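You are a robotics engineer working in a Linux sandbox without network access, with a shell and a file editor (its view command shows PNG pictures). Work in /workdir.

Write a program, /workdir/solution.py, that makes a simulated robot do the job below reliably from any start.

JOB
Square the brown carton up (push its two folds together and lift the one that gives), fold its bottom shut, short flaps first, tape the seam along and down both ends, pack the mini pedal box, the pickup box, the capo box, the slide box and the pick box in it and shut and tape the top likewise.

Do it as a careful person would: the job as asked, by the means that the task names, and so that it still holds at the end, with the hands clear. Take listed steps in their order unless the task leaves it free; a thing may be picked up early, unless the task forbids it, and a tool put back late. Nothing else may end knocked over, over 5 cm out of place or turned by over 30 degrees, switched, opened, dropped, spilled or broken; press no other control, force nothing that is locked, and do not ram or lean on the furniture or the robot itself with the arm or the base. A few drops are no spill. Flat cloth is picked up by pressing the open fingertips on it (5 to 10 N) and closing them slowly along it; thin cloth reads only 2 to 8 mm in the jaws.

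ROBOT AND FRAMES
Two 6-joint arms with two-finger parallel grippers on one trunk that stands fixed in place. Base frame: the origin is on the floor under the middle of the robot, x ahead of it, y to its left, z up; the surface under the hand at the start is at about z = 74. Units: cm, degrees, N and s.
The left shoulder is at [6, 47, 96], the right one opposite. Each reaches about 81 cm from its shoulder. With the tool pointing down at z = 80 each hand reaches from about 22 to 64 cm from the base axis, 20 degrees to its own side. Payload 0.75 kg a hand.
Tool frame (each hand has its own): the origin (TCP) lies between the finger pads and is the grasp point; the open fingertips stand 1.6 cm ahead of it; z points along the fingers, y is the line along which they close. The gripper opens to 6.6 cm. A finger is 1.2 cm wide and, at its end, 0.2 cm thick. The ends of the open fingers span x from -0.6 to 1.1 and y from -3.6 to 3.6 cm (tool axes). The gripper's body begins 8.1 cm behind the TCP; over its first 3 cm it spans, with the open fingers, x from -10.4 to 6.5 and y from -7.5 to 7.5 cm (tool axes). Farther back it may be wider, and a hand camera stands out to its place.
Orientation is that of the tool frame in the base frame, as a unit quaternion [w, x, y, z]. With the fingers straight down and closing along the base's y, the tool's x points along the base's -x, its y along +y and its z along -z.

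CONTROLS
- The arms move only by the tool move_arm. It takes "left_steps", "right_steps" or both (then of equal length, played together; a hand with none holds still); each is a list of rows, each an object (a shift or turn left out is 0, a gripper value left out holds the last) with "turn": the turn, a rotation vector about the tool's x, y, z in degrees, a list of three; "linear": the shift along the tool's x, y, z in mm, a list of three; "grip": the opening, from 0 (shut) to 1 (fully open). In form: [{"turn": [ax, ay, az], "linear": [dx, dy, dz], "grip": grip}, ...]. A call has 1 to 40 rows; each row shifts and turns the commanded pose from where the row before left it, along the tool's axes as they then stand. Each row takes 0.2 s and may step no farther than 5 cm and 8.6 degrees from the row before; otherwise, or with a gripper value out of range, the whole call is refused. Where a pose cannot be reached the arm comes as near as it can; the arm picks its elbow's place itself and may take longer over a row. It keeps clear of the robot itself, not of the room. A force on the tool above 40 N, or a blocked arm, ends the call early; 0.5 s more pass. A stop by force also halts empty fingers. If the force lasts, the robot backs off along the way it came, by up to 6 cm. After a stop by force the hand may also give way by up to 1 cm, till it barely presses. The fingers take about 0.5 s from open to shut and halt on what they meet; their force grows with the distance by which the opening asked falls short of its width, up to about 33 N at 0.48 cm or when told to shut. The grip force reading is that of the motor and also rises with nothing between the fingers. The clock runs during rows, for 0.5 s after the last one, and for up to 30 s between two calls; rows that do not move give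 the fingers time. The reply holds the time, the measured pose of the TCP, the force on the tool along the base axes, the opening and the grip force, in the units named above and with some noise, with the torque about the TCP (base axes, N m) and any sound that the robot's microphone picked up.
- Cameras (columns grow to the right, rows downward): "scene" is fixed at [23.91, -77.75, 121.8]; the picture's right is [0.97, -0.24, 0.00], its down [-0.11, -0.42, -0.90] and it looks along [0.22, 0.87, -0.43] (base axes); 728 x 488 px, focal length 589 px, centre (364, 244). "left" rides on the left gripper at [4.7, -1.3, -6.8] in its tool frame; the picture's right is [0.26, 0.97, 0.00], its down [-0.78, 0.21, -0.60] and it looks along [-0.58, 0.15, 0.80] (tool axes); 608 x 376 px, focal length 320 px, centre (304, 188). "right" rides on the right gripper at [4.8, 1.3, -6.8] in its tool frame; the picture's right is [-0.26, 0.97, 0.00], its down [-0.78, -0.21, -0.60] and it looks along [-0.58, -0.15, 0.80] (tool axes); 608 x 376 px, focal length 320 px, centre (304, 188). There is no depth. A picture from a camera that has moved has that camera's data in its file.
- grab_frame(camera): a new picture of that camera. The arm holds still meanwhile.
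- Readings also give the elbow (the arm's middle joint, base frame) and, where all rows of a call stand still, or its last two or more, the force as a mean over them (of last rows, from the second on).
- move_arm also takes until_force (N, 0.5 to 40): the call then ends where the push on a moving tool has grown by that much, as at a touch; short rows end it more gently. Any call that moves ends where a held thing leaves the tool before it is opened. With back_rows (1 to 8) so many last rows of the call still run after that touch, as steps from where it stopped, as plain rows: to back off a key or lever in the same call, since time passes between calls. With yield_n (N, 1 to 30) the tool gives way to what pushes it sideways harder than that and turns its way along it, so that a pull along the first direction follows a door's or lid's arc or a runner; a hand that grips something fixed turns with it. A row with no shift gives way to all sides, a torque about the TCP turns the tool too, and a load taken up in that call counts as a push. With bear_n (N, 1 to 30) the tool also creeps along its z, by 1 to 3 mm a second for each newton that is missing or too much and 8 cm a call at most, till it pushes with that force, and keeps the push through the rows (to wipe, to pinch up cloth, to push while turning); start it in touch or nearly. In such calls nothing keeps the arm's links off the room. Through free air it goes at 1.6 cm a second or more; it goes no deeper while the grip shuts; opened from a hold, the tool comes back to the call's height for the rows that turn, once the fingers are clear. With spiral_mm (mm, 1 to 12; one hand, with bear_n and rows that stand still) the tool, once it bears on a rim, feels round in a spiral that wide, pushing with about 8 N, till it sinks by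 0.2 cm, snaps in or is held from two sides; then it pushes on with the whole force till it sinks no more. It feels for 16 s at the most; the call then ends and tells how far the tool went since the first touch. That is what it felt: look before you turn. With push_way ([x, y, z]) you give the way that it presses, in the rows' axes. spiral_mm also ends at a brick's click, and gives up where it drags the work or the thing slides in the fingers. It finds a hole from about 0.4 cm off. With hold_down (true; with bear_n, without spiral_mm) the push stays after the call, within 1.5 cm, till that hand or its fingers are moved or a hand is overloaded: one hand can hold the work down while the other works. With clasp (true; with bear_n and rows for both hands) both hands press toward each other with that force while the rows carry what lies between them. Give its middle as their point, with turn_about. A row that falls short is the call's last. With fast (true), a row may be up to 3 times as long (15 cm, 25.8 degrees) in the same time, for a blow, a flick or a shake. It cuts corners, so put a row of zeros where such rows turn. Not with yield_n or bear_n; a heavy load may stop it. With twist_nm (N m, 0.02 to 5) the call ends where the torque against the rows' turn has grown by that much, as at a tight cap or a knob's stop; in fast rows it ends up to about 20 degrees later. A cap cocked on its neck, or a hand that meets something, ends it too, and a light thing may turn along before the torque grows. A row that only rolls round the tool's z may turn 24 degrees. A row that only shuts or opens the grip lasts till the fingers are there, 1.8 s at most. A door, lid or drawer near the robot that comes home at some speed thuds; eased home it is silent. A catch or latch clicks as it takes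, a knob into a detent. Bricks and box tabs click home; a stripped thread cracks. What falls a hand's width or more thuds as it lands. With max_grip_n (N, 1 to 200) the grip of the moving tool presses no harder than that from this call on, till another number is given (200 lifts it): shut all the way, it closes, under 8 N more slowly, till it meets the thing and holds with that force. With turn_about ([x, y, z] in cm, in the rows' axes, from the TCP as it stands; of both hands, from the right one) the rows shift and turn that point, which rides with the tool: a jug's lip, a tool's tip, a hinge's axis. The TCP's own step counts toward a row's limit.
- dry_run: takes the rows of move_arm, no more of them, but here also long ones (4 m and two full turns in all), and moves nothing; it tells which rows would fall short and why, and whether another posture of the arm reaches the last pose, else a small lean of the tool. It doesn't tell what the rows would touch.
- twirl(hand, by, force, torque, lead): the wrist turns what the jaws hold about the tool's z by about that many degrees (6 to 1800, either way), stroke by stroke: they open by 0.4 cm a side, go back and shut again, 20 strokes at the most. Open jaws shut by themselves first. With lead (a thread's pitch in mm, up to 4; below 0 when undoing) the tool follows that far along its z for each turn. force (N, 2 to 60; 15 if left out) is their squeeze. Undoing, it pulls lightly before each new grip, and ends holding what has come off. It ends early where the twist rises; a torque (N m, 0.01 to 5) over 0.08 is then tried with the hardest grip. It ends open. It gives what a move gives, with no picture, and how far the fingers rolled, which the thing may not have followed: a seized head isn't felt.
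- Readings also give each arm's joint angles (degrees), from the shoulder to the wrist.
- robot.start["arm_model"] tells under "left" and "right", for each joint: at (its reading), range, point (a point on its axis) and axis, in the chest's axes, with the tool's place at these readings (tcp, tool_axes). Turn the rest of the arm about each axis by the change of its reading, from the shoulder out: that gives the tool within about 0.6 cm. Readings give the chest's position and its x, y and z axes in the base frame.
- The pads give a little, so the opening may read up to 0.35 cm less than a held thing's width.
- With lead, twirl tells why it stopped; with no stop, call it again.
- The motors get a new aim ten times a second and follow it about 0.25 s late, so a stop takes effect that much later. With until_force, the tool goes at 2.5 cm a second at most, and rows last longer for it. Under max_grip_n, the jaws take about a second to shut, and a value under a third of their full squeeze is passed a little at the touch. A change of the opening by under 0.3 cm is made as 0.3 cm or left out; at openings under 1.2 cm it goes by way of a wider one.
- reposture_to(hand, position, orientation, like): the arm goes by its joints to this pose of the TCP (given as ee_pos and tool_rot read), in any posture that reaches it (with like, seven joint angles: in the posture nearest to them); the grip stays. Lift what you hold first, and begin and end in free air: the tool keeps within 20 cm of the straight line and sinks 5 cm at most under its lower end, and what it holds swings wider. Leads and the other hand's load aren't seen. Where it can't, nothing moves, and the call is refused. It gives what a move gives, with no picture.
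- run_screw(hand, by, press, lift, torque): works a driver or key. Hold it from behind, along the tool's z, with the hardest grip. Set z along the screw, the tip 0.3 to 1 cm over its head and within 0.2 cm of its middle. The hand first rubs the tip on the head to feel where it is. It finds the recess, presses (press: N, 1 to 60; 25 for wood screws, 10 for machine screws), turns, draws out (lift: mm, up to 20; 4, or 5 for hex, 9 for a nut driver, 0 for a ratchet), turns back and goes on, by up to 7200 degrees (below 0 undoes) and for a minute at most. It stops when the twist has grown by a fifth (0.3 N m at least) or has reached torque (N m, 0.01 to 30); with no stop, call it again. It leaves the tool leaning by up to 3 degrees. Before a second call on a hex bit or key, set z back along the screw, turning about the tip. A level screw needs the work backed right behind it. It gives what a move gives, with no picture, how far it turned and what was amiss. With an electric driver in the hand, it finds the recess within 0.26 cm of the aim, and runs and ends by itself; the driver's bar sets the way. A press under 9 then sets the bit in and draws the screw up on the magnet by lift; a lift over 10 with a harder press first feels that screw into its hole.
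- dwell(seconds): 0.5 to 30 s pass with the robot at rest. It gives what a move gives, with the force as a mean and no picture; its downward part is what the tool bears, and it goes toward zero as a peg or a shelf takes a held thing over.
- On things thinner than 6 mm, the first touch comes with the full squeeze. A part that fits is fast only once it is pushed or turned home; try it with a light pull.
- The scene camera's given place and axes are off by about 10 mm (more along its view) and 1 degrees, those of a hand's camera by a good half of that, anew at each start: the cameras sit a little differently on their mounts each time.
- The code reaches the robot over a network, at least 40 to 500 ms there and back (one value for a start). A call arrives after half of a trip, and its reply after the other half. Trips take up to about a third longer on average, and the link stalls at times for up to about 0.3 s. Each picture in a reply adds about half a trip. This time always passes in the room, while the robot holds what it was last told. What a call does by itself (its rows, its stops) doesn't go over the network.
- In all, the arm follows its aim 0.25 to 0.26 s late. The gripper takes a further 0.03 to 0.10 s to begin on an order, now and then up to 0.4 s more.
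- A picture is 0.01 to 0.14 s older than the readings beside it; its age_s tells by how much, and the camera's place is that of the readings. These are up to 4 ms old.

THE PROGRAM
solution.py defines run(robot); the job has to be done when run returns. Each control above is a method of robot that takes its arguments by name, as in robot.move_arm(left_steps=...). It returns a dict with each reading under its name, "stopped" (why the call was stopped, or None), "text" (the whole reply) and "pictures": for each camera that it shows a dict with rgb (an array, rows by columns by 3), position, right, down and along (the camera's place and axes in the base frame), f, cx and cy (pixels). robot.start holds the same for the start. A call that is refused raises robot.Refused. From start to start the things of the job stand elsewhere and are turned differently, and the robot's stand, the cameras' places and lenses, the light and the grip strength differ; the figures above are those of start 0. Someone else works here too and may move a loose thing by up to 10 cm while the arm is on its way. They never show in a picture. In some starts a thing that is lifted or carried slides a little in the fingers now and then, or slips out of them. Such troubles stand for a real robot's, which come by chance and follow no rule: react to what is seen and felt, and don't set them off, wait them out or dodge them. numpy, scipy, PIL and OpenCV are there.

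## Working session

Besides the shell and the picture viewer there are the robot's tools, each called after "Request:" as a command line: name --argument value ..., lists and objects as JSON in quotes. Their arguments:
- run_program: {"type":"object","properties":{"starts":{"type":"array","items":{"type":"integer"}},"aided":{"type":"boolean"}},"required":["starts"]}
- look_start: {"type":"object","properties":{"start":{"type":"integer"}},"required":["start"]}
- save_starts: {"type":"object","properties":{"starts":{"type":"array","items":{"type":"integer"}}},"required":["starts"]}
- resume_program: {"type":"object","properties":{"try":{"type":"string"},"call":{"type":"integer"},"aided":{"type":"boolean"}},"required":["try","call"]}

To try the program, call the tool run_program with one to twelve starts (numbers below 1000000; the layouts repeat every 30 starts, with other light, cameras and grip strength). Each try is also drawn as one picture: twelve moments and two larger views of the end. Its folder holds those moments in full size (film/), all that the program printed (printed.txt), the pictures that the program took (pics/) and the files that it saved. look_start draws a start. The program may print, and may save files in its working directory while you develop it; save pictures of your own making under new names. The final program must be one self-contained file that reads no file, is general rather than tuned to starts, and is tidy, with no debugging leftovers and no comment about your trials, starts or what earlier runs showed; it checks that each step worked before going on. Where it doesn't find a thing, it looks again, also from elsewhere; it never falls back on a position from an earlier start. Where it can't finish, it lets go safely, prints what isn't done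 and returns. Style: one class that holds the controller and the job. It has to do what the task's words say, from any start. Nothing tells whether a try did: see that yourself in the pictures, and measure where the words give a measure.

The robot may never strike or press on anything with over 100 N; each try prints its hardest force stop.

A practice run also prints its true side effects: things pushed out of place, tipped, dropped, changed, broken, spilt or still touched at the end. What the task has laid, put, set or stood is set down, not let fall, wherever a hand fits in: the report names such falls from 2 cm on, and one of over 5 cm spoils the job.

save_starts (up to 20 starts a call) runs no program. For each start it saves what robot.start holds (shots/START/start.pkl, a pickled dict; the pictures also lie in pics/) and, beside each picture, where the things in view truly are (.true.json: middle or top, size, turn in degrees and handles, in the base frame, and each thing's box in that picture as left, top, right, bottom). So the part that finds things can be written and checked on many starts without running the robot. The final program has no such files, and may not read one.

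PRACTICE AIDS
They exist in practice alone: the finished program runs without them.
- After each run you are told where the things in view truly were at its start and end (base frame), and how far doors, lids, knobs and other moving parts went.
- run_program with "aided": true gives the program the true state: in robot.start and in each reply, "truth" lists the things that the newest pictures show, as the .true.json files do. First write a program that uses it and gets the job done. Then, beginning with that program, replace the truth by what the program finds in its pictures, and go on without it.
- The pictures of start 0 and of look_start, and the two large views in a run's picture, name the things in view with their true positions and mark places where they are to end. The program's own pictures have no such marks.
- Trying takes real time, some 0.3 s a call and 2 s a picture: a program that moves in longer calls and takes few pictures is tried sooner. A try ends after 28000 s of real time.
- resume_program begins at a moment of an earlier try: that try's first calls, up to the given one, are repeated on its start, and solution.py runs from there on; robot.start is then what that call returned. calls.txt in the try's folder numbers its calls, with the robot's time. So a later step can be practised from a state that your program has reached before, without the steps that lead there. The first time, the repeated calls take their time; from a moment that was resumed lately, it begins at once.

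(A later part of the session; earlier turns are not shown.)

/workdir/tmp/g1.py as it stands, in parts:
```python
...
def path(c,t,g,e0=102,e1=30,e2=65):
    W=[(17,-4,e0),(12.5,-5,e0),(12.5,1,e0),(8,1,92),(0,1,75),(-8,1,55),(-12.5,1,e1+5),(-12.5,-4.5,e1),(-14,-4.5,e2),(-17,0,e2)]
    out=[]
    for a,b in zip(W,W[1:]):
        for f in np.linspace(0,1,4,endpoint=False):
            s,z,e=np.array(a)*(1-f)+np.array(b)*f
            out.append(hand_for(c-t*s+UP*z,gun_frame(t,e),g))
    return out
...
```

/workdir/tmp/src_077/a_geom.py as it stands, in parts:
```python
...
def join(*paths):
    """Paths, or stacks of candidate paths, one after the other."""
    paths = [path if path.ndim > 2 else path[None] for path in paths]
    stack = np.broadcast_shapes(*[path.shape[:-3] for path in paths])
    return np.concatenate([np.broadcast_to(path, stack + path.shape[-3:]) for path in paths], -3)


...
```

View /workdir/tmp/s.png

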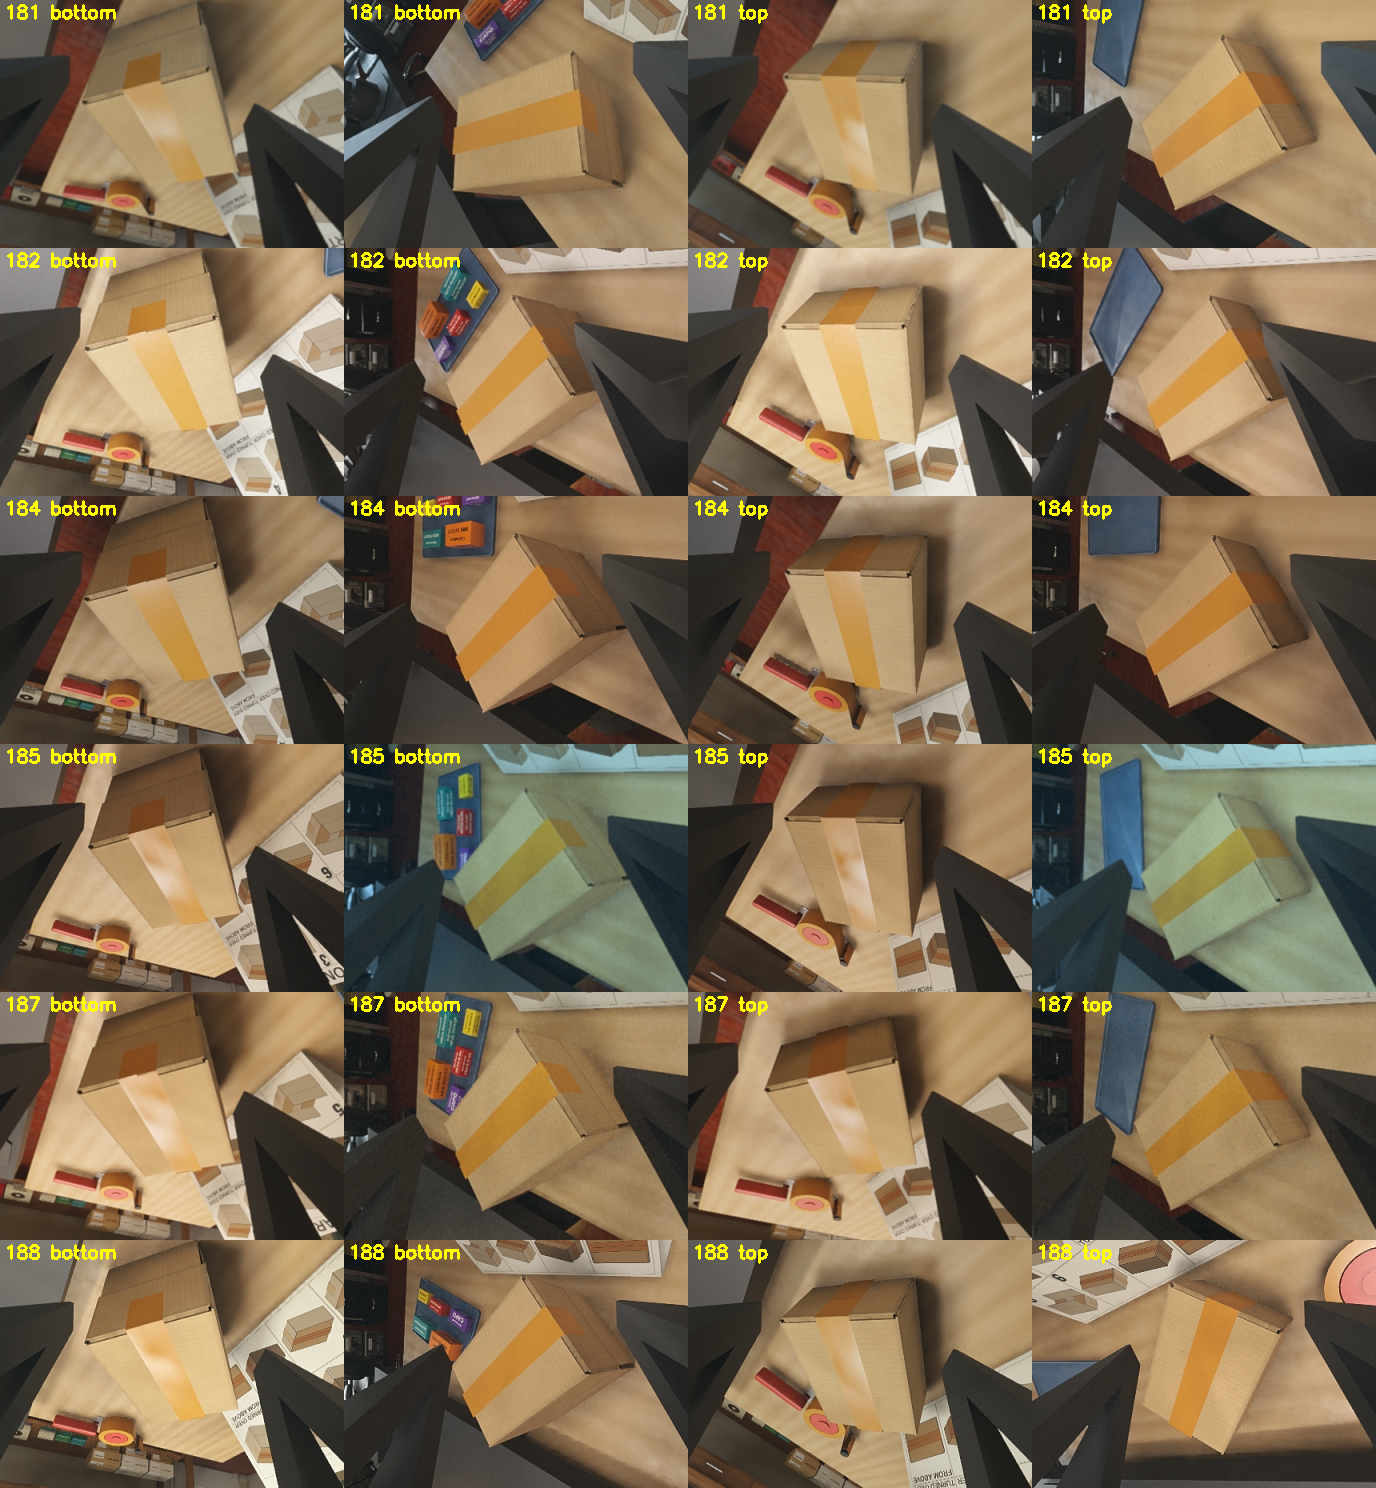

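View /workdir/tmp/s2.png

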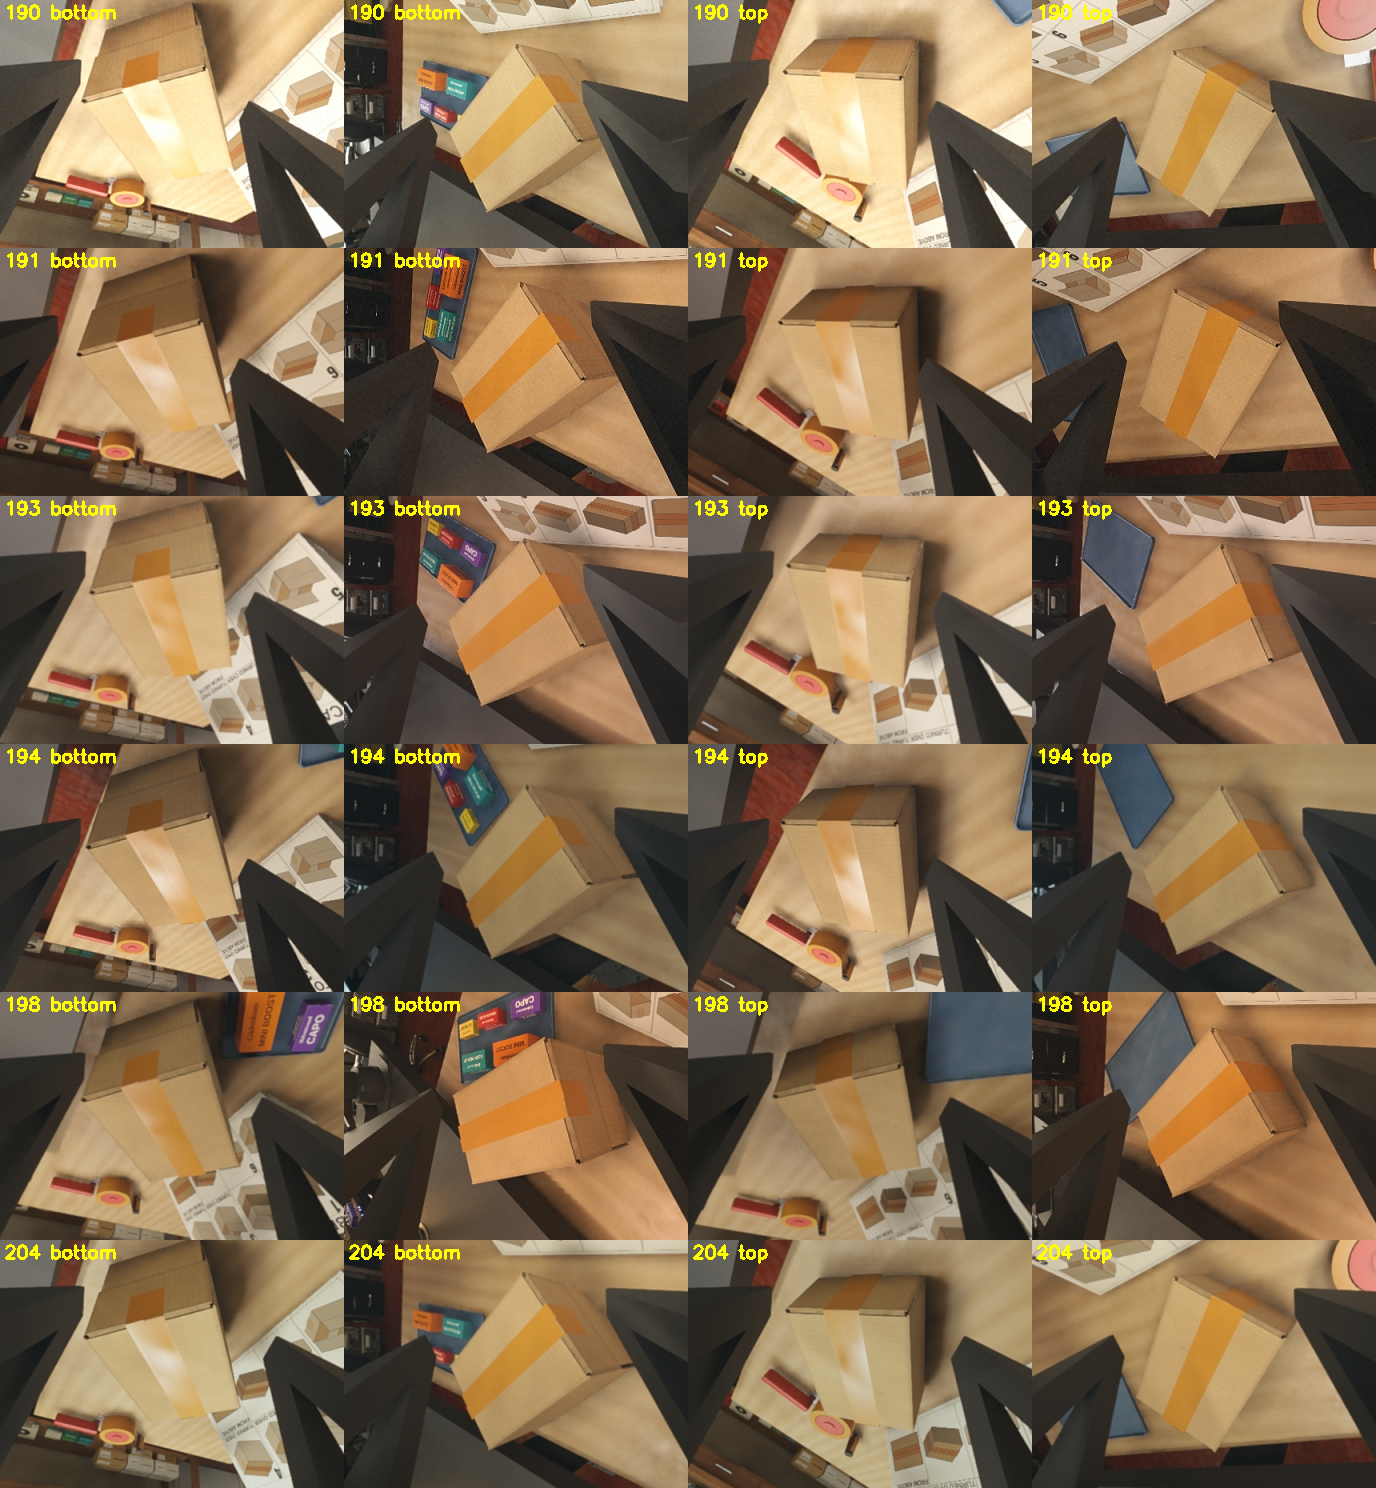

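```bash
cd /workdir && cat src/y_job.py && cat src/i_pack.py
```

```text
    # ------------------------------------------------------------ the job

    def withdraw(self):
        """Puts back or lets go what a hand holds, and takes both hands clear."""
        for hand in reversed(HANDS):
            with suppress(Trouble):
                if hand == self.holder and not self.load:
                    self.grip(**{hand: min(self.width(hand) + 2.5, OPEN)})
                self.back_off(hand)
        with suppress(Trouble):
            if self.load:
                self.load.put_back()
        with suppress(Trouble):
            self.park(*HANDS)

    def within_reach(self, action):
        """Works on the carton's upper end; where there is no room for that, moves the carton instead."""
        try:
            action()
        except NoRoom as trouble:
            print(f'Moving the carton, as {trouble}.')
            self.withdraw()
            self.cramped.append(self.carton.frame)
            self.shunt_carton(TAPING, self.taping_room, self.handiness, self.homing_room, self.novelty)

    def sealing(self, end):
        return [(f'fold the short {end} flaps', lambda: min(self.carton.upper[1::2]) > 74,
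                 partial(self.within_reach, self.fold_short_flaps), self.look_at_carton),
                (f'fold the long {end} flaps', lambda: min(self.carton.upper[::2]) > 42,
                 partial(self.within_reach, self.fold_long_flaps), self.look_at_carton),
                (f'tape the {end}', lambda: end in self.taped,
                 partial(self.within_reach, self.tape), partial(self.look_at_tape, end))]

    def steps(self):
        """For each step of the job: its aim, whether that is reached, what to do for it, and how to see the outcome."""
        return [('square the carton up', lambda: self.carton.shear > 72, self.square_up, self.look_at_carton),
                ('stand the carton up', lambda: not lying(self.carton),
                 lambda: self.stand_up(self.closing_place(ON_FLAPS)), self.look_at_carton),
                *self.sealing('bottom'),
                ('turn the carton over', lambda: self.carton.lower[0] == 90 and not lying(self.carton),
                 self.turn_over, self.look_at_carton),
                *[(f'pack the {name}', lambda name=name: name in self.packed,
                   partial(self.pack, name), partial(self.look_at_box, name)) for name in BOXES],
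                ('raise the long flap again', lambda: self.carton.upper[0] > -12,
                 lambda: self.work_flap(self.closing_place(ON_BOTTOM), 46, 0, 3), self.look_at_carton),
                *self.sealing('top'),
                ('put the tape gun back', self.gun_is_home, lambda: self.drag_gun(self.gun_home), self.look_at_gun)]

    def attempt(self, aim, reached, action, look):
        """Acts and looks in turn, till the aim is reached."""
        self.setbacks, looks = 0, []
        for _ in range(TRIES):
            try:
                for each in looks:
                    each()
                if reached():
                    return
                action()
                looks = [look]
            except Trouble as trouble:
                print(f'While trying to {aim}: {trouble}.')
                self.setbacks, looks = self.setbacks + 1, dict.fromkeys([self.look_at_carton, look])
                self.withdraw()
        raise Trouble(f'all tries to {aim} were in vain')

    def do_job(self):
        steps = self.steps()
        try:
            self.survey()
            while steps:
                self.attempt(*steps[0])
                steps.pop(0)
            print('The carton is packed and taped shut.')
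        except (Trouble, self.robot.Refused, ValueError, IndexError) as trouble:
            print(f'Giving up, as {trouble}. Not done:', '; '.join(step[0] for step in steps))
        self.withdraw()

    # ------------------------------------------------------------ packing

    def staging_room(self, cartons):
        """Places on the table where a box can change hands, and the room that each has beside each opened carton."""
        x, y = grid(np.arange(24, 50, 1.5), np.arange(-14, 20, 1.5))
        places = np.c_[x, y, np.full(len(x), TABLE + 1)]
        reach = np.minimum(*[62 - norm(places[:, :2] - SHOULDER[hand][:2]) for hand in HANDS])
        clear = distance(places, self.around('table', 'carton', *BOXES))
        room = np.minimum.reduce([reach / 2, x[:, 0] - self.table.near - 4, clear - 5])
        shadow = [block(shift(0, -2.5), 23, 22, 99)]
        return places, np.minimum(room, (distance(apply(invert(cartons), places), shadow) - 8) / 2)

    def packing_place(self):
        """Where the carton is to stand so that the boxes can change hands to the left of it."""
        return self.choose_place(ON_BOTTOM, PACKING, lambda paths: self.staging_room(paths[:, -1])[1].max(-1))

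    def flap_move(self, goal, bent):
        """The right hand's ways to pinch the near long flap deeply, draw the carton to the goal by it and bend it."""
        start, first = self.carton.frame, self.carton.upper[0]

        def pinch(along, skew, roll, depth, share, angle, back=0):
            flap = flap_frame(changed(self.carton, frame=glide(start, goal, share)), 0, angle)
            return flap @ shift(along, 0, depth) @ turn('y', 180 + skew) @ turn('z', roll) @ TIPS @ shift(0, 0, -back)

        along, skew, _, depth = choices = grid(range(-6, 7, 3), range(-60, 61, 10), (0, 180), (1.5, 2.5, 3.5))
        course = np.r_[0, ramp(0, 1), [1] * 16], np.r_[[first] * 6, ramp(first, bent, count=16)], np.r_[8, [0] * 22]
        move = Move(pinch, choices, course, 3.5, np.abs(along) / 8 + np.abs(skew) / 100 + depth / 3)
        return move, carton_solid(changed(self.with_flaps((0,), course[1]), frame=glide(start, goal, course[0])))

    def work_flap(self, goal, bent, rest, press):
        """Draws the open carton to a goal by its near long flap, and holds that bent till its crease has set."""
        first, (move, solid) = self.carton.upper[0], self.flap_move(goal, bent)
        self.park('left')
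        pinch = self.plan('take the carton by its flap', {'right': move}, skip=self.packed, carton=solid)['right']
        self.begin({'right': pinch}, 3.5, 0, first, 8)
        self.take_hold('right', 'the flap', [CARD], pinch(0, first))
        self.follow({'right': pinch(ramp(0, 1), first)}, step=1)
        self.place_carton(changed(self.carton, frame=goal))
        self.note('towed')

        def bend(*angles):
            angles = ramp(*angles, count=8)
            crease = flap_frame(self.carton, 0, angles)
            self.follow({'right': pressing('right', pinch(1, angles), crease, vec(0, 0, -press))}, step=1, swing=4)

        bend(first, first)
        bend(first, (first + bent) / 2)
        self.note('half')
        bend((first + bent) / 2, bent)
        self.note('bent')
        self.wait(10)
        self.note('bent')
        bend(bent, rest)
        self.follow({'right': pinch(1, rest)}, rest=1)
        self.grip(right=3.5)
        self.follow({'right': pinch(1, rest, 8)}, step=2, free=True)
        self.carton = self.with_flaps((0,), rest)

    @staticmethod
    def box_move(name, start, goal, high, toppled=False):
        """A hand's ways to take a box by its sides and to set it down at the goal.

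        A box that has toppled onto its narrow side is set down so tilted that it sinks onto its broad face.
        """
        _, width, height = BOXES[name].size

        def hold(slant, roll, half_turn, tilt_start, tilt_goal, box, placed, up=0, back=0):
            tilt = np.where(placed, tilt_goal, tilt_start)
            up = up + (width * np.abs(sin(tilt)) + height * (cos(tilt) - 1)) / 2
            level = max(height / 2 - 1.9, 1 - height / 2)
            tips = shift(0, 0, level) @ lean(0, slant) @ turn('z', roll) @ shift(back / 2, 0, -back)
            return shift(0, 0, up) @ box @ turn('z', half_turn * placed) @ turn('x', tilt) @ tips @ TIPS

        slants = (-45, -33, -24, -17, -9, 0, 9, 17, 24, 33, 45)
        tilts = (-52, 52) if toppled else (-24, -20, -16, -8, 0, 8, 16, 20, 24)
        slant, _, _, tilt_start, tilt_goal = choices = grid(slants, (0, 180), (0, 180), (-15, -8, 0, 8, 15), tilts)
        cost = np.abs(slant) / 60 + np.abs(tilt_start) / 9 + np.abs(tilt_goal) / 30
        course = np.array([start] * 3 + [goal] * 2), vec(0, 0, 0, 1, 1), vec(4, 0, 9, high, 0), vec(6, 0, 0, 0, 0)
        return Move(hold, choices, course, width + 1, cost)

    def spot_of(self, name):
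        along, across, above = BOXES[name].spot
        return self.carton.frame @ stand(along, across, 1.5 * CARD - HINGE_HEIGHT[0] + above + BOXES[name].size[2] / 2, 90)

    def box_options(self, name):
        return {'skip': (name, *self.packed), 'touch': ('table', 'tray', 'carton'), 'mind_other': False}

    def transfer(self, hand, name, goal, high):
        """Picks a box up and sets it down."""
        def set_down(place, placed, above):
            self.travel({hand: hold(place, placed, above)[0]}, rest=1)
            if placed and hand == 'right':
                self.check_carton([self.picture(hand)])
            self.boxes[name] = place
            self.follow({hand: hold(place, placed, vec(above / 2 + 1, 2))}, step=2)
            self.follow({hand: hold(place, placed, 0)}, step=0.7, rest=1)
            self.note('down', name)
            self.grip(**{hand: width + 0.7})
            if toppled and placed:
                self.toppled.remove(name)
                self.follow({hand: self.aimed(hand) @ shift(0, 0, -3.5)}, step=0.6)
            self.follow({hand: shift(0, 0, vec(2, above)) @ self.aimed(hand)}, step=1.5, free=True)

        (_, width, height), toppled = BOXES[name].size, name in self.toppled
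        move = self.box_move(name, self.boxes[name], goal, high, toppled)
        hold = self.plan(f'move the {name}', {hand: move}, **self.box_options(name))[hand]
        self.park(OTHER[hand])
        self.travel({hand: hold(self.boxes[name], 0, 4, 6)[0]}, {hand: min(width + 2.4, OPEN)}, rest=1)
        self.check_box(name, [self.picture(hand)])
        start = self.boxes[name]
        self.take_hold(hand, f'the {name}', [width, height], hold(start, 0, vec(5, 0.6)), hold(start, 0))
        self.carry((name,), moved(invert(hold(start, 0)[0]) @ start, box_solid(name)), partial(set_down, start, 0, 9))
        self.follow({hand: hold(start, 0, 9)}, step=2, free=True)
        if self.holds(hand, [width]) == toppled:
            self.toppled ^= {name}
            raise Trouble(f'the {name} lies on another face')
        set_down(goal, 1, high)

    def staging_spot(self, name):
        """Where the left hand is to put a box, so that the right one can take it."""
        places, room = self.staging_room(self.carton.frame)
        x, y, _ = places[np.argmax(room)]
        ranked = []
        for spot in stand(x, y, TABLE + BOXES[name].size[2] / 2, np.arange(0, 180, 30)):
            moves = (self.box_move(name, self.boxes[name], spot, 7, name in self.toppled),
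                     self.box_move(name, spot, self.spot_of(name), 17))
            bring, pack = (self.weigh({hand: move}, **self.box_options(name)) for hand, move in zip(HANDS, moves))
            if min(bring.room, pack.room) >= self.least_room:
                ranked.append((bring.score + pack.score + worth(self.room_for(spot[None], outline(box_solid(name)), name)), spot))
        if not ranked:
            raise NoRoom(f'there is no place for the {name} to change hands')
        return max(ranked, key=lambda entry: entry[0])[1]

    def pack(self, name):
        """Does what is next to get a box packed: making way for the hand, bringing the box near, or setting it in."""
        if self.carton.upper[0] < -28:
            with suppress(NoRoom):
                if name not in self.toppled:
                    return self.transfer('right', name, self.spot_of(name), 17)
            with suppress(NoRoom):
                return self.transfer('left', name, self.staging_spot(name), 7)
        self.work_flap(self.packing_place(), -85, -40, 15)
        return self.look_at_carton()
```

```bash
cd /workdir && ls runs/077_start182/pics | grep png | tr '\n' ' '; echo; head -5 runs/077_start182/calls.txt; ls runs/077_start182/film
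```

```text
000_left.png 000_right.png 000_scene.png 002_left.png 003_right.png 006_left.png 007_right.png 010_left.png 011_right.png 014_left.png 015_right.png 017_left.png 018_right.png 021_left.png 022_right.png 025_left.png 026_right.png 028_left.png 029_right.png 032_right.png 034_right.png 045_right.png 051_left.png 052_right.png 055_left.png 056_right.png 080_left.png 081_right.png 085_right.png 095_left.png 096_right.png 099_left.png 100_right.png 108_left.png 109_right.png 112_left.png 113_right.png 129_left.png 130_right.png 132_right.png 135_right.png 144_right.png 146_left.png 148_left.png 188_right.png 190_left.png 191_right.png 194_left.png 195_right.png 202_left.png 203_right.png 206_left.png 207_right.png 214_left.png 215_right.png 218_left.png 219_right.png 226_left.png 227_right.png 231_right.png 240_left.png 241_right.png 244_right.png 258_left.png 259_right.png 262_left.png 265_left.png 276_left.png 280_right.png 286_right.png 292_right.png 295_left.png 307_left.png 310_right.png 320_left.png 321_right.png 323_left.png 325_left.png 327_right.png 329_left.png 331_right.png 333_left.png 336_right.png 338_right.png 343_left.png 344_right.png 346_left.png 348_left.png 350_right.png 352_left.png 355_right.png 357_left.png 359_right.png 361_right.png 366_left.png 367_right.png 369_left.png 373_right.png 379_right.png 385_right.png 388_left.png 400_left.png 403_right.png 409_right.png 415_right.png 419_left.png 430_left.png 433_right.png 439_right.png 446_right.png 449_left.png 460_left.png 463_right.png 469_right.png 476_right.png 478_right.png 481_right.png 495_left.png 496_right.png 498_left.png 499_right.png 506_left.png 507_right.png 509_left.png 510_right.png 525_left.png 526_right.png 528_right.png 531_right.png 539_right.png 542_left.png 544_left.png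 581_right.png 583_left.png 584_right.png 586_left.png 587_right.png 589_left.png 590_right.png 
1 1.6 s move_arm
2 1.8 s grab_frame
3 2.1 s grab_frame
4 6.0 s move_arm
5 6.2 s grab_frame
00_0s.png
01_71s.png
02_99s.png
03_144s.png
04_222s.png
05_318s.png
06_400s.png
07_567s.png
08_789s.png
09_1025s.png
10_1139s.png
11_1330s.png
```

```bash
cd /workdir && cat > tmp/inside.py <<'E'
import sys,glob,os,cv2,numpy as np
run=sys.argv[1]
ds=sorted(glob.glob(f'runs/{run}_start*'),key=lambda d:int(d.split('start')[1]))
ims=[]
for d in ds:
    fs=sorted([f for f in glob.glob(d+'/pics/*.png') if 'scene' not in f],key=lambda f:int(os.path.basename(f).split('_')[0]))
    n=[int(os.path.basename(f).split('_')[0]) for f in fs]; h=''.join(os.path.basename(f).split('_')[1][0] for f in fs)
    i=h.rfind('rrrrr'); 
    j=i+4
    while h[j-5]=='r' and False: pass
    k=i
    while h[k-1]=='r': k-=1
    f=fs[k+2]
    im=cv2.resize(cv2.imread(f),None,fx=.78,fy=.78,interpolation=cv2.INTER_AREA)
    cv2.putText(im,d.split('start')[1]+' '+os.path.basename(f)[:3],(4,18),0,.6,(0,255,255),2); ims.append(im)
while len(ims)%3: ims.append(np.zeros_like(ims[0]))
cv2.imwrite('tmp/s.png',np.vstack([np.hstack(ims[i:i+3]) for i in range(0,len(ims),3)]))
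E
python3 tmp/inside.py 077
```

```text
(no output)
```

View /workdir/tmp/s.png

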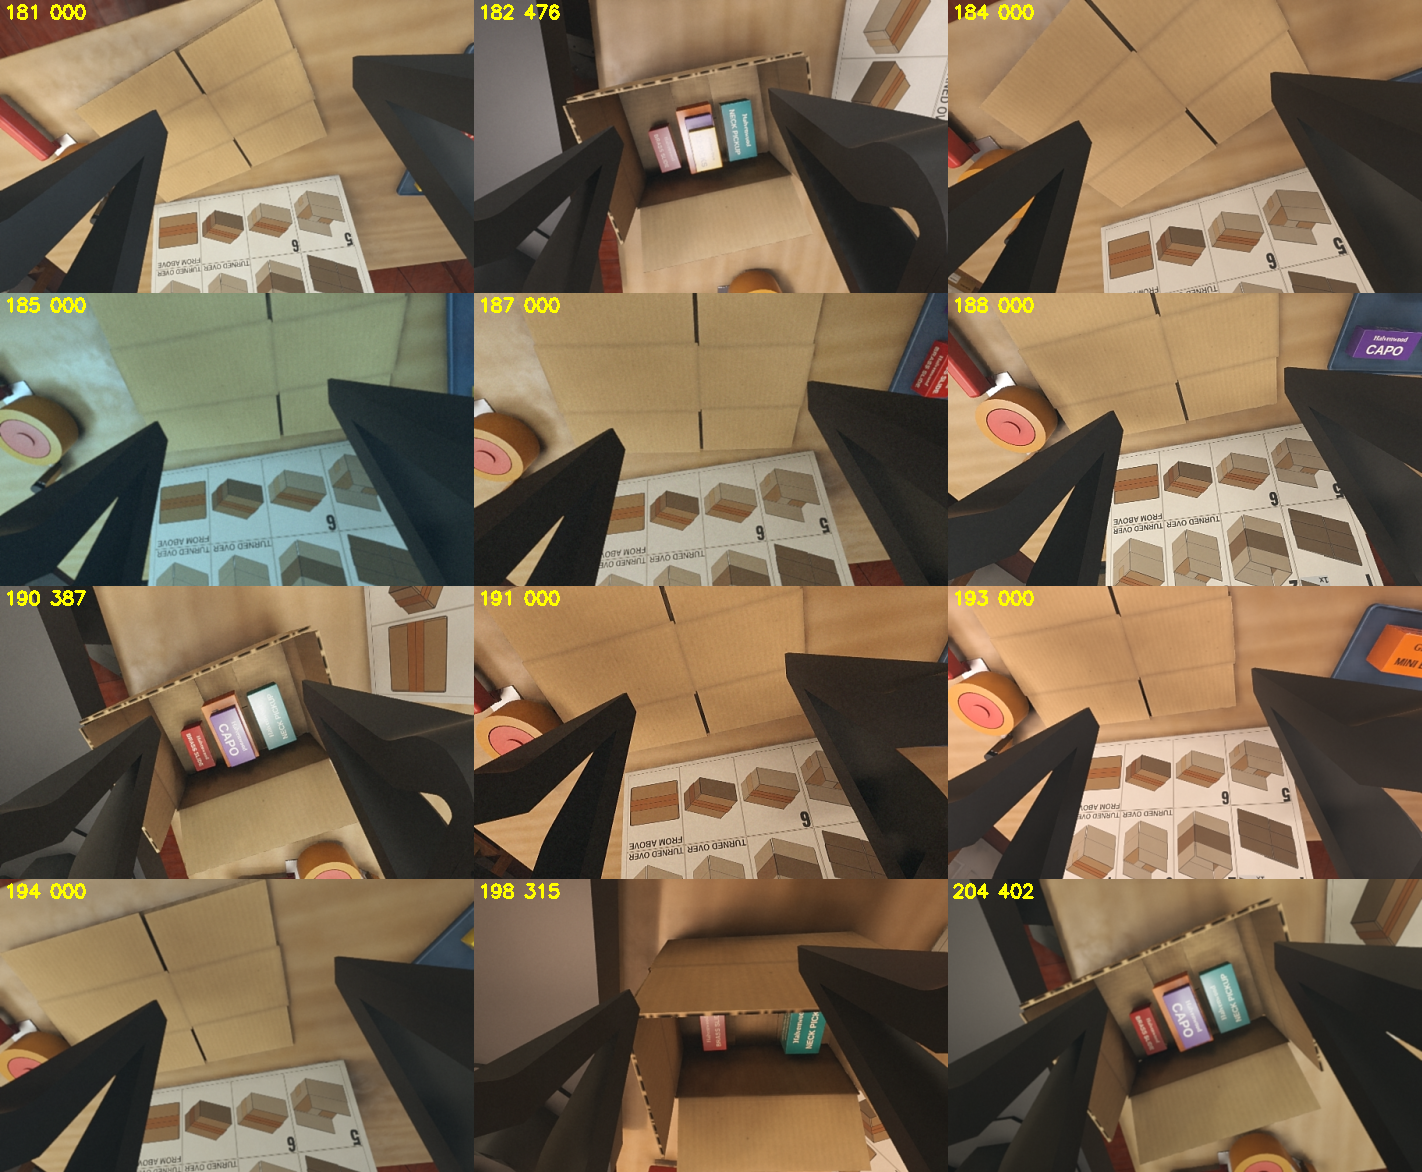

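```bash
cd /workdir && cat > tmp/inside.py <<'E'
import sys,glob,os,re,cv2,numpy as np
run=sys.argv[1]
ds=sorted(glob.glob(f'runs/{run}_start*'),key=lambda d:int(d.split('start')[1]))
ims=[]
for d in ds:
    fs=sorted([f for f in glob.glob(d+'/pics/*.png') if 'scene' not in f],key=lambda f:int(os.path.basename(f).split('_')[0]))
    n=[int(os.path.basename(f).split('_')[0]) for f in fs]; h=''.join(os.path.basename(f).split('_')[1][0] for f in fs)
    tape=[i for i in range(1,len(fs)) if n[i]-n[i-1]>=27 and n[i]>400][0]
    ms=[m for m in re.finditer('r{4,}',h[:tape])]
    m=ms[-1]
    print(d,n[m.start():m.end()])
    idx=[i for i in range(m.start(),m.end())]
    gaps=[i for i in idx[1:] if n[i]-n[i-1]>=6]
    f=fs[gaps[-1]]
    im=cv2.resize(cv2.imread(f)[30:330,100:500],None,fx=.9,fy=.9,interpolation=cv2.INTER_AREA)
    cv2.putText(im,d.split('start')[1]+' '+os.path.basename(f)[:3],(4,18),0,.6,(0,255,255),2); ims.append(im)
while len(ims)%4: ims.append(np.zeros_like(ims[0]))
cv2.imwrite('tmp/s.png',np.vstack([np.hstack(ims[i:i+4]) for i in range(0,len(ims),4)]))
E
python3 tmp/inside.py 077
```

```text
runs/077_start181 [490, 492, 495, 504]
runs/077_start182 [526, 528, 531, 539]
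runs/077_start184 [525, 527, 530, 539]
runs/077_start185 [643, 645, 648, 656]
runs/077_start187 [457, 459, 462, 471]
runs/077_start188 [558, 560, 563, 571]
runs/077_start190 [452, 454, 457, 465]
runs/077_start191 [527, 529, 531, 540]
runs/077_start193 [467, 469, 472, 480]
runs/077_start194 [457, 459, 462, 471]
runs/077_start198 [472, 474, 478, 486]
runs/077_start204 [466, 468, 470, 479]
```

View /workdir/tmp/s.png

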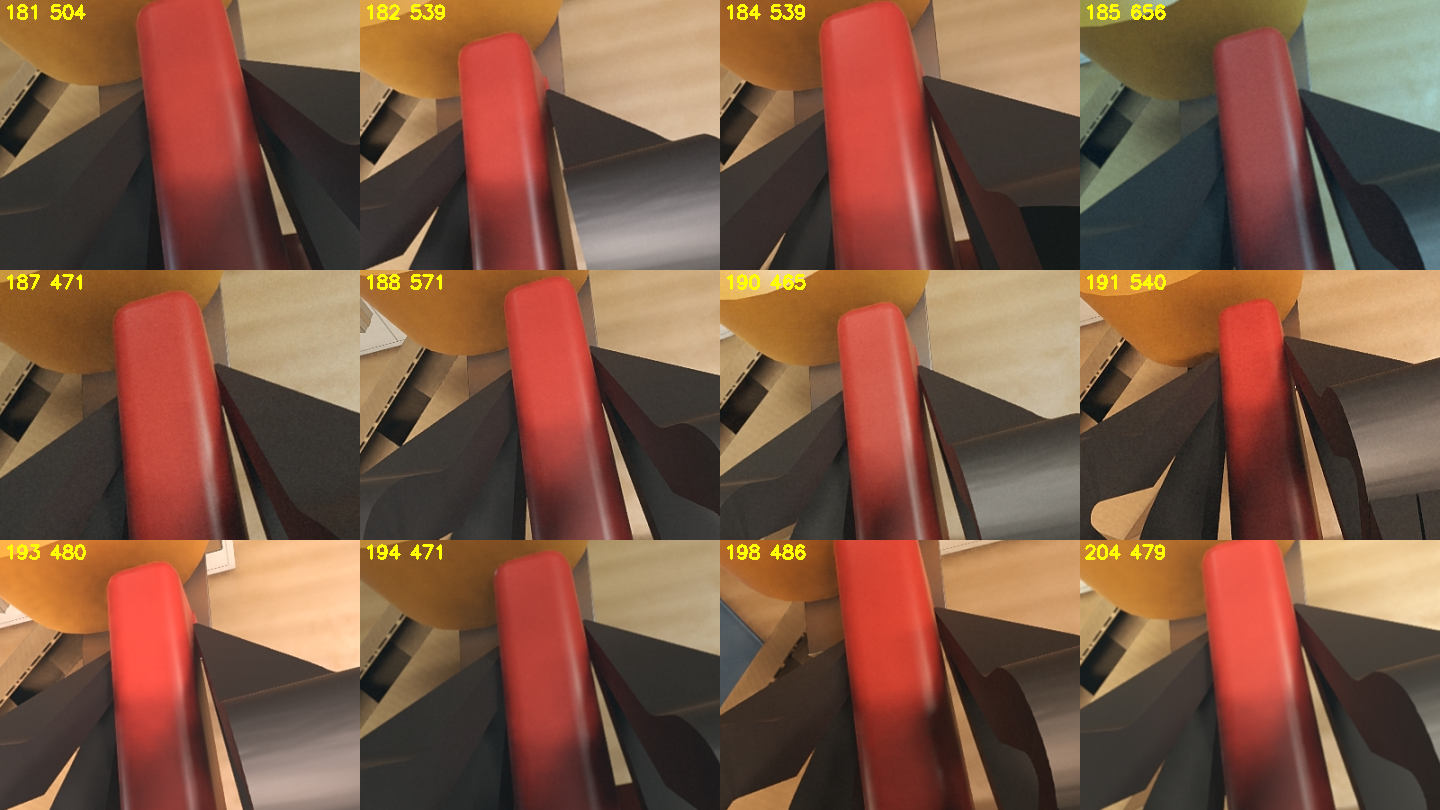

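```bash
cd /workdir && cat > tmp/inside.py <<'E'
import sys,glob,os,re,cv2,numpy as np
run=sys.argv[1]
ds=sorted(glob.glob(f'runs/{run}_start*'),key=lambda d:int(d.split('start')[1]))
ims=[]
for d in ds:
    fs=sorted([f for f in glob.glob(d+'/pics/*right.png')],key=lambda f:int(os.path.basename(f).split('_')[0]))
    n=[int(os.path.basename(f).split('_')[0]) for f in fs]
    best=None
    for f,k in zip(fs,n):
        if k<300: continue
        im=cv2.imread(f); c=im[60:260,200:420].astype(float); b,g,r=c[...,0],c[...,1],c[...,2]
        teal=((g>r*1.25+5)&(b>r*1.2+5)&(g>b*.93)&(g>70)).sum()
        purple=((b>g*1.15)&(r>g*1.02)&(b>80)).sum()
        if teal>500 and purple>40: best=f if best is None or k>int(os.path.basename(best)[:3])+2 else best
    f=best or fs[0]
    im=cv2.resize(cv2.imread(f)[30:330,100:500],None,fx=.9,fy=.9,interpolation=cv2.INTER_AREA)
    cv2.putText(im,d.split('start')[1]+' '+os.path.basename(f)[:3],(4,18),0,.6,(0,255,255),2); ims.append(im)
while len(ims)%4: ims.append(np.zeros_like(ims[0]))
cv2.imwrite('tmp/s.png',np.vstack([np.hstack(ims[i:i+4]) for i in range(0,len(ims),4)]))
E
python3 tmp/inside.py 077
```

```text
(no output)
```

View /workdir/tmp/s.png

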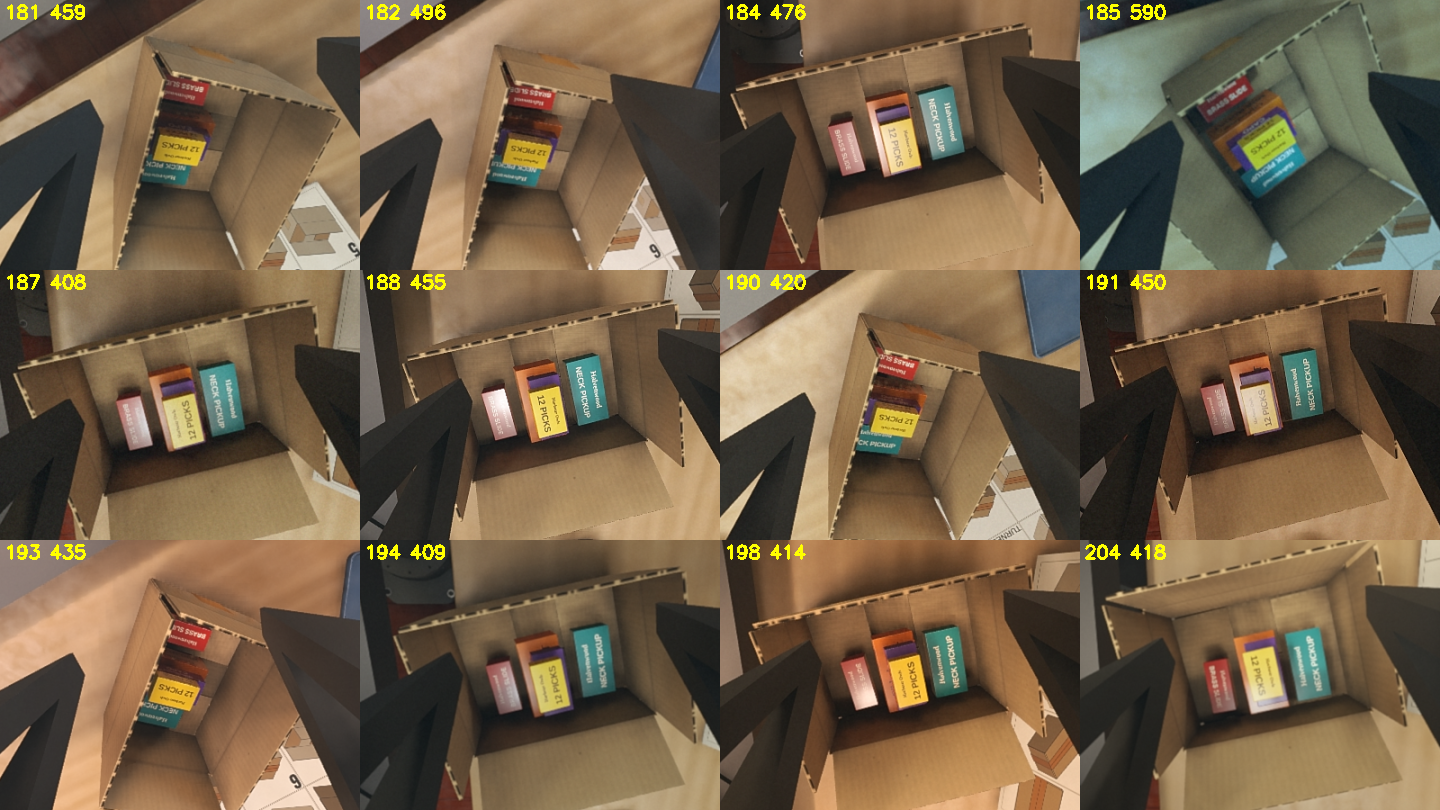

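```bash
cd /workdir
cat src/h_tape.py
```

```text
    # ------------------------------------------------------------ the tape gun

    def grasp_handle(self, take):
        self.travel({'right': take(0, 8)[0]}, {'right': 5.4}, rest=1)
        self.confirm('the tape gun', self.gun, shows_colour([self.picture('right')], RED, moved(self.gun, GUN_HANDLE)[0]))
        if self.gun_home is None:
            self.gun_home = self.gun
        self.take_hold('right', 'the handle', [2.15], take(0))

    def drag_gun(self, goal):
        """Takes the gun by its handle and draws it over the table."""
        self.look_at_gun()
        start = self.gun

        def take(slant, skew, roll, share, back=0):
            return glide(start, goal, share) @ gun_grip(slant, skew) @ turn('z', roll) @ shift(0, 0, -back)

        _, skew, _ = choices = grid((0, 10), (-10, 0, 10), (0, 180))
        move = Move(take, choices, (vec(0, 0, 1, 1), vec(8, 0, 0, 8)), 5.4, np.abs(skew) / 8)
        take = self.plan('move the tape gun', {'right': move}, skip=('gun', 'handle'), touch=('table',))['right']
        self.grasp_handle(take)
        self.follow({'right': take(ramp(0, 1))}, rest=1)
        self.grip(right=5.4)
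        self.gun = goal
        self.follow({'right': take(1, 8)}, step=2.5, free=True)

    def plan_tilt(self, gun, grip, purpose):
        """The right hand's way to the gun's handle, and on with it till the gun hangs against the hand in this grip."""
        def take(slant, skew, share, back=0, up=0):
            skewed = gun @ gun_grip(0, skew) @ invert(gun_grip(0))
            tilted = skewed @ shift(15.2, 0, -2.9) @ turn('y', 40 * share) @ shift(-15.2, 0, 2.9)
            return shift(0, 0, up) @ tilted @ grip @ turn('y', (slant - GUN_DROOP) * (1 - share)) @ shift(0, 0, -back)

        slant, skew = choices = grid((0, 8, 16, 24), range(-15, 16, 5))
        course = vec(0, 0, 0.5, 1, 1), vec(8, 0, 0, 0, 0), vec(0, 0, 0, 0, 8)
        move = Move(take, choices, course, 5.4, np.abs(skew) / 12 - slant / 60)
        return self.plan(purpose, {'right': move}, skip=('gun', 'handle'), touch=('table',))['right']

    def lift_gun(self):
        """Raises the handle in a light grip, so that the gun turns against the hand; then grips hard and lifts it."""
        self.look_at_gun()
        try:
            take = self.plan_tilt(self.gun, gun_grip(GUN_DROOP), 'take the tape gun')
        except NoRoom:
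            self.drag_gun(self.gun_aside())
            take = self.plan_tilt(self.gun, gun_grip(GUN_DROOP), 'take the tape gun')
        self.grasp_handle(take)
        self.carry_gun(invert(gun_grip(GUN_DROOP)))
        try:
            self.follow({'right': take(ramp(0, 1.05, count=8))}, step=1.5, rest=2, max_grip_n=12)
        finally:
            self.follow({'right': self.aimed('right')}, rest=4, max_grip_n=200)
        self.follow({'right': take(1, 0, 8)}, step=1.5, rest=1, free=True)

    def carry_gun(self, gun_in_hand):
        self.gun_in_hand = gun_in_hand
        self.carry(('gun', 'handle'), moved(gun_in_hand, GUN_HEAD + GUN_HANDLE), partial(self.lay_gun_down, self.gun))

    def lay_gun_down(self, goal):
        """Sets the gun's head on the table, and lowers the handle, which turns in the fingers."""
        take = self.plan_tilt(goal, invert(self.gun_in_hand), 'lay the tape gun down')
        self.travel({'right': take(1, 0, 8)[0]})
        self.gun = goal
        self.follow({'right': take(ramp(1, 0, count=8), 0, ramp(0, 0.6, count=8))}, step=1, rest=2)
        self.note('laid')
        self.grip(right=5.4)
        self.follow({'right': take(0, 8)}, step=2, free=True)

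    def gun_aside(self):
        """A place for the gun that leaves room for packing."""
        x, y, _ = origin(self.gun)
        return stand(np.clip(x, 38, 48), min(y, max(-63, self.table.right + 9)), GUN_MIDDLE, np.clip(yaw_of(self.gun), -15, 15))

    def gun_is_home(self):
        off = step_between(self.gun_home, self.gun)
        return norm(off[:2]) < 3 and abs(off[5]) < 22

    def gun_tools(self, *course):
        return seam_tools(self.carton.frame, self.gun_in_hand, *course)

    def plan_holds(self):
        """The left hand's ways to hold the long flaps shut ahead of the gun, and later the carton beside it."""
        def hold(along, aside, bearing, slant, roll, up, back=0):
            tips = self.carton.frame @ shift(along, aside, TOP + up)
            return tips @ lean(bearing, slant) @ shift(0, 0, -back) @ turn('z', roll) @ TIPS

        def roll_along(*stations):
            return Move(lambda _, *course: self.gun_tools(*course)[None], grid((0,)), SEAM[list(stations)].T, 2.2)

        along, _, bearing, _, _ = choices = grid((-7, -5, -3), (0,), (-30, -15, 0, 15), (25, 35, 45, 55), (0, 180))
        cost = np.abs(along + 3) / 8 + np.abs(bearing) / 40
        first = {'left': Move(hold, choices, (vec(8, 4, 0, 0, 0, 7), vec(0, 0, 0, 0, 0, 8)), OPEN, cost),
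                 'right': roll_along(0, 0, 1, 2, 3, 3)}
        along, *_ = choices = grid((-7, -4, 0, 4), (6.5,), range(-135, -29, 15), (35, 45, 55, 62), (0, 180))
        second = {'left': Move(hold, choices, (np.r_[4, [0] * 7], np.r_[6, [0] * 7]), 4, np.abs(along) / 8),
                  'right': roll_along(3, 3, 4, 5, 6, 7, 8, 9)}
        shut = carton_solid(changed(self.carton, upper=[90] * 4))
        return [self.plan('hold the carton for taping', moves, touch=('carton',), skip=('platform',), carton=shut)['left']
                for moves in (first, second)]

    def roll(self, *points, step=0.8):
        """Takes the roller through points: along the seam, above it, the gun's pitch, and the pushes backward and down."""
        along, above, pitch, back, down = [ramp(*values, count=3) for values in zip(*points)]
        tools, forces = self.gun_tools(along, above, pitch), origin(turn('z', yaw_of(self.carton.frame)) @ shift(-back, 0, -down))
        self.follow({'right': pressing('right', tools, tools @ self.gun_in_hand @ ROLLER, forces)}, step=step, swing=4)
        self.note('roll', points[-1])

    def roll_over(self, normal, *points):
        """Rolls from point to point on a face whose normal is the carton's x (0) or z (2).

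        Wherever the roller halts, the gun's place in the hand is corrected by where it feels the face to be.
        """
        first = self.gun_in_hand
        for last, point in zip(points[:1] + points, points):
            for _ in range(3):
                self.roll(last, point)
                if self.width('right') > PRIED:
                    break
                to_carton = invert(self.carton.frame) @ self.tool('right')
                miss = (vec(point[0], 0, TOP + point[1]) - origin(to_carton @ self.gun_in_hand @ ROLLER)) * np.eye(3)[normal]
                self.carry_gun(invert(to_carton) @ shift(*miss) @ to_carton @ self.gun_in_hand)
                self.note('felt', miss[normal])
                if norm(origin(self.gun_in_hand) - origin(first)) > 3.5:
                    self.carry_gun(first)
                    raise Trouble('the roller does not meet the carton where it should')
                if norm(miss) < 0.35:
                    break
                last = point

    def tape_seam(self):
        """Tapes up one end, along the seam and down the other end, while the left hand holds the carton."""
        hold, brace = self.plan_holds()
        corner, end, top = HALF_LENGTH + CARD, HALF_LENGTH + CARD + ROLLER_RADIUS, ROLLER_RADIUS
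        self.travel({'left': hold(8)[0], 'right': self.gun_tools(20, 0, 100)}, {'left': OPEN}, rest=1)
        self.check_carton([self.picture('left')])
        self.follow({'left': hold(vec(5, 1))}, step=0.8)
        self.follow({'left': pressed('left', hold(0.5), vec(0, 0, -15))}, step=0.7, rest=1, openings={'left': 4.5})
        self.note('held')
        self.roll((end + 3, -5.5, 102, 0, 0), (end + 0.5, -5.5, 102, 0, 0), step=1.5)
        self.roll_over(0, (end, -5.5, 102, 7, 0), (end, -2.5, 102, 7, -2))
        self.roll((end, -2.5, 102, 7, -2), (end, 0, 102, 7, -2),
                  (end - 0.3, top + 1.3, 102, 5, 0), (corner - 0.6, top + 1.3, 102, 0, 0))
        self.roll_over(2, (corner - 0.6, top, 102, 0, 7), (8, top, 97, 2, 7), (5, top, 92, 2, 7))
        self.carton = changed(self.carton, upper=[90] * 4)
        self.follow({'left': hold(vec(2, 7), vec(0, 8))}, step=1.5, free=True)
        self.travel({'left': brace(4, 6)[0]}, {'left': 4})
        self.follow({'left': join(brace(vec(3, 0.6)), pressed('left', brace(0.4), vec(0, 0, -12)))}, step=1, rest=1)
        self.roll_over(2, (5, top, 92, 2, 7), (0.5, top, 78, 2, 7), (-4, top, 65, 2, 7), (-9, top, 41, 1, 7))
        self.roll((-9, top, 41, 1, 7), (-corner, top, 36, 2, 7), (-end - 0.9, top - 0.4, 34, 1, 2), (-end - 0.9, -0.7, 33, 0, 0))
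        self.roll_over(0, (-end, -0.7, 33, -7, 0), (-end, -3, 31, -7, 2), (-end, -5.5, 30, -7, 2))
        self.passes += 1
        # Rocking the gun forward draws the tape over the blade.
        self.roll((-end, -5.5, 30, -7, 2), (-end - 0.5, -5.5, 48, -3, 0), (-end - 4, -5.5, 62, 0, 0))
        self.roll((-end - 4, -5.5, 62, 0, 0), (-end - 6, -2, 65, 0, 0), (-end - 6, 6, 65, 0, 0), step=1.2)
        self.follow({'left': brace(vec(2, 4), vec(0, 6))}, step=2, free=True)

    def tape(self):
        self.lift_gun()
        self.look_at_held_gun()
        self.tape_seam()
        try:
            self.lay_gun_down(self.gun_home if self.packed else self.gun_aside())
        except NoRoom:
            self.load.put_back()
```

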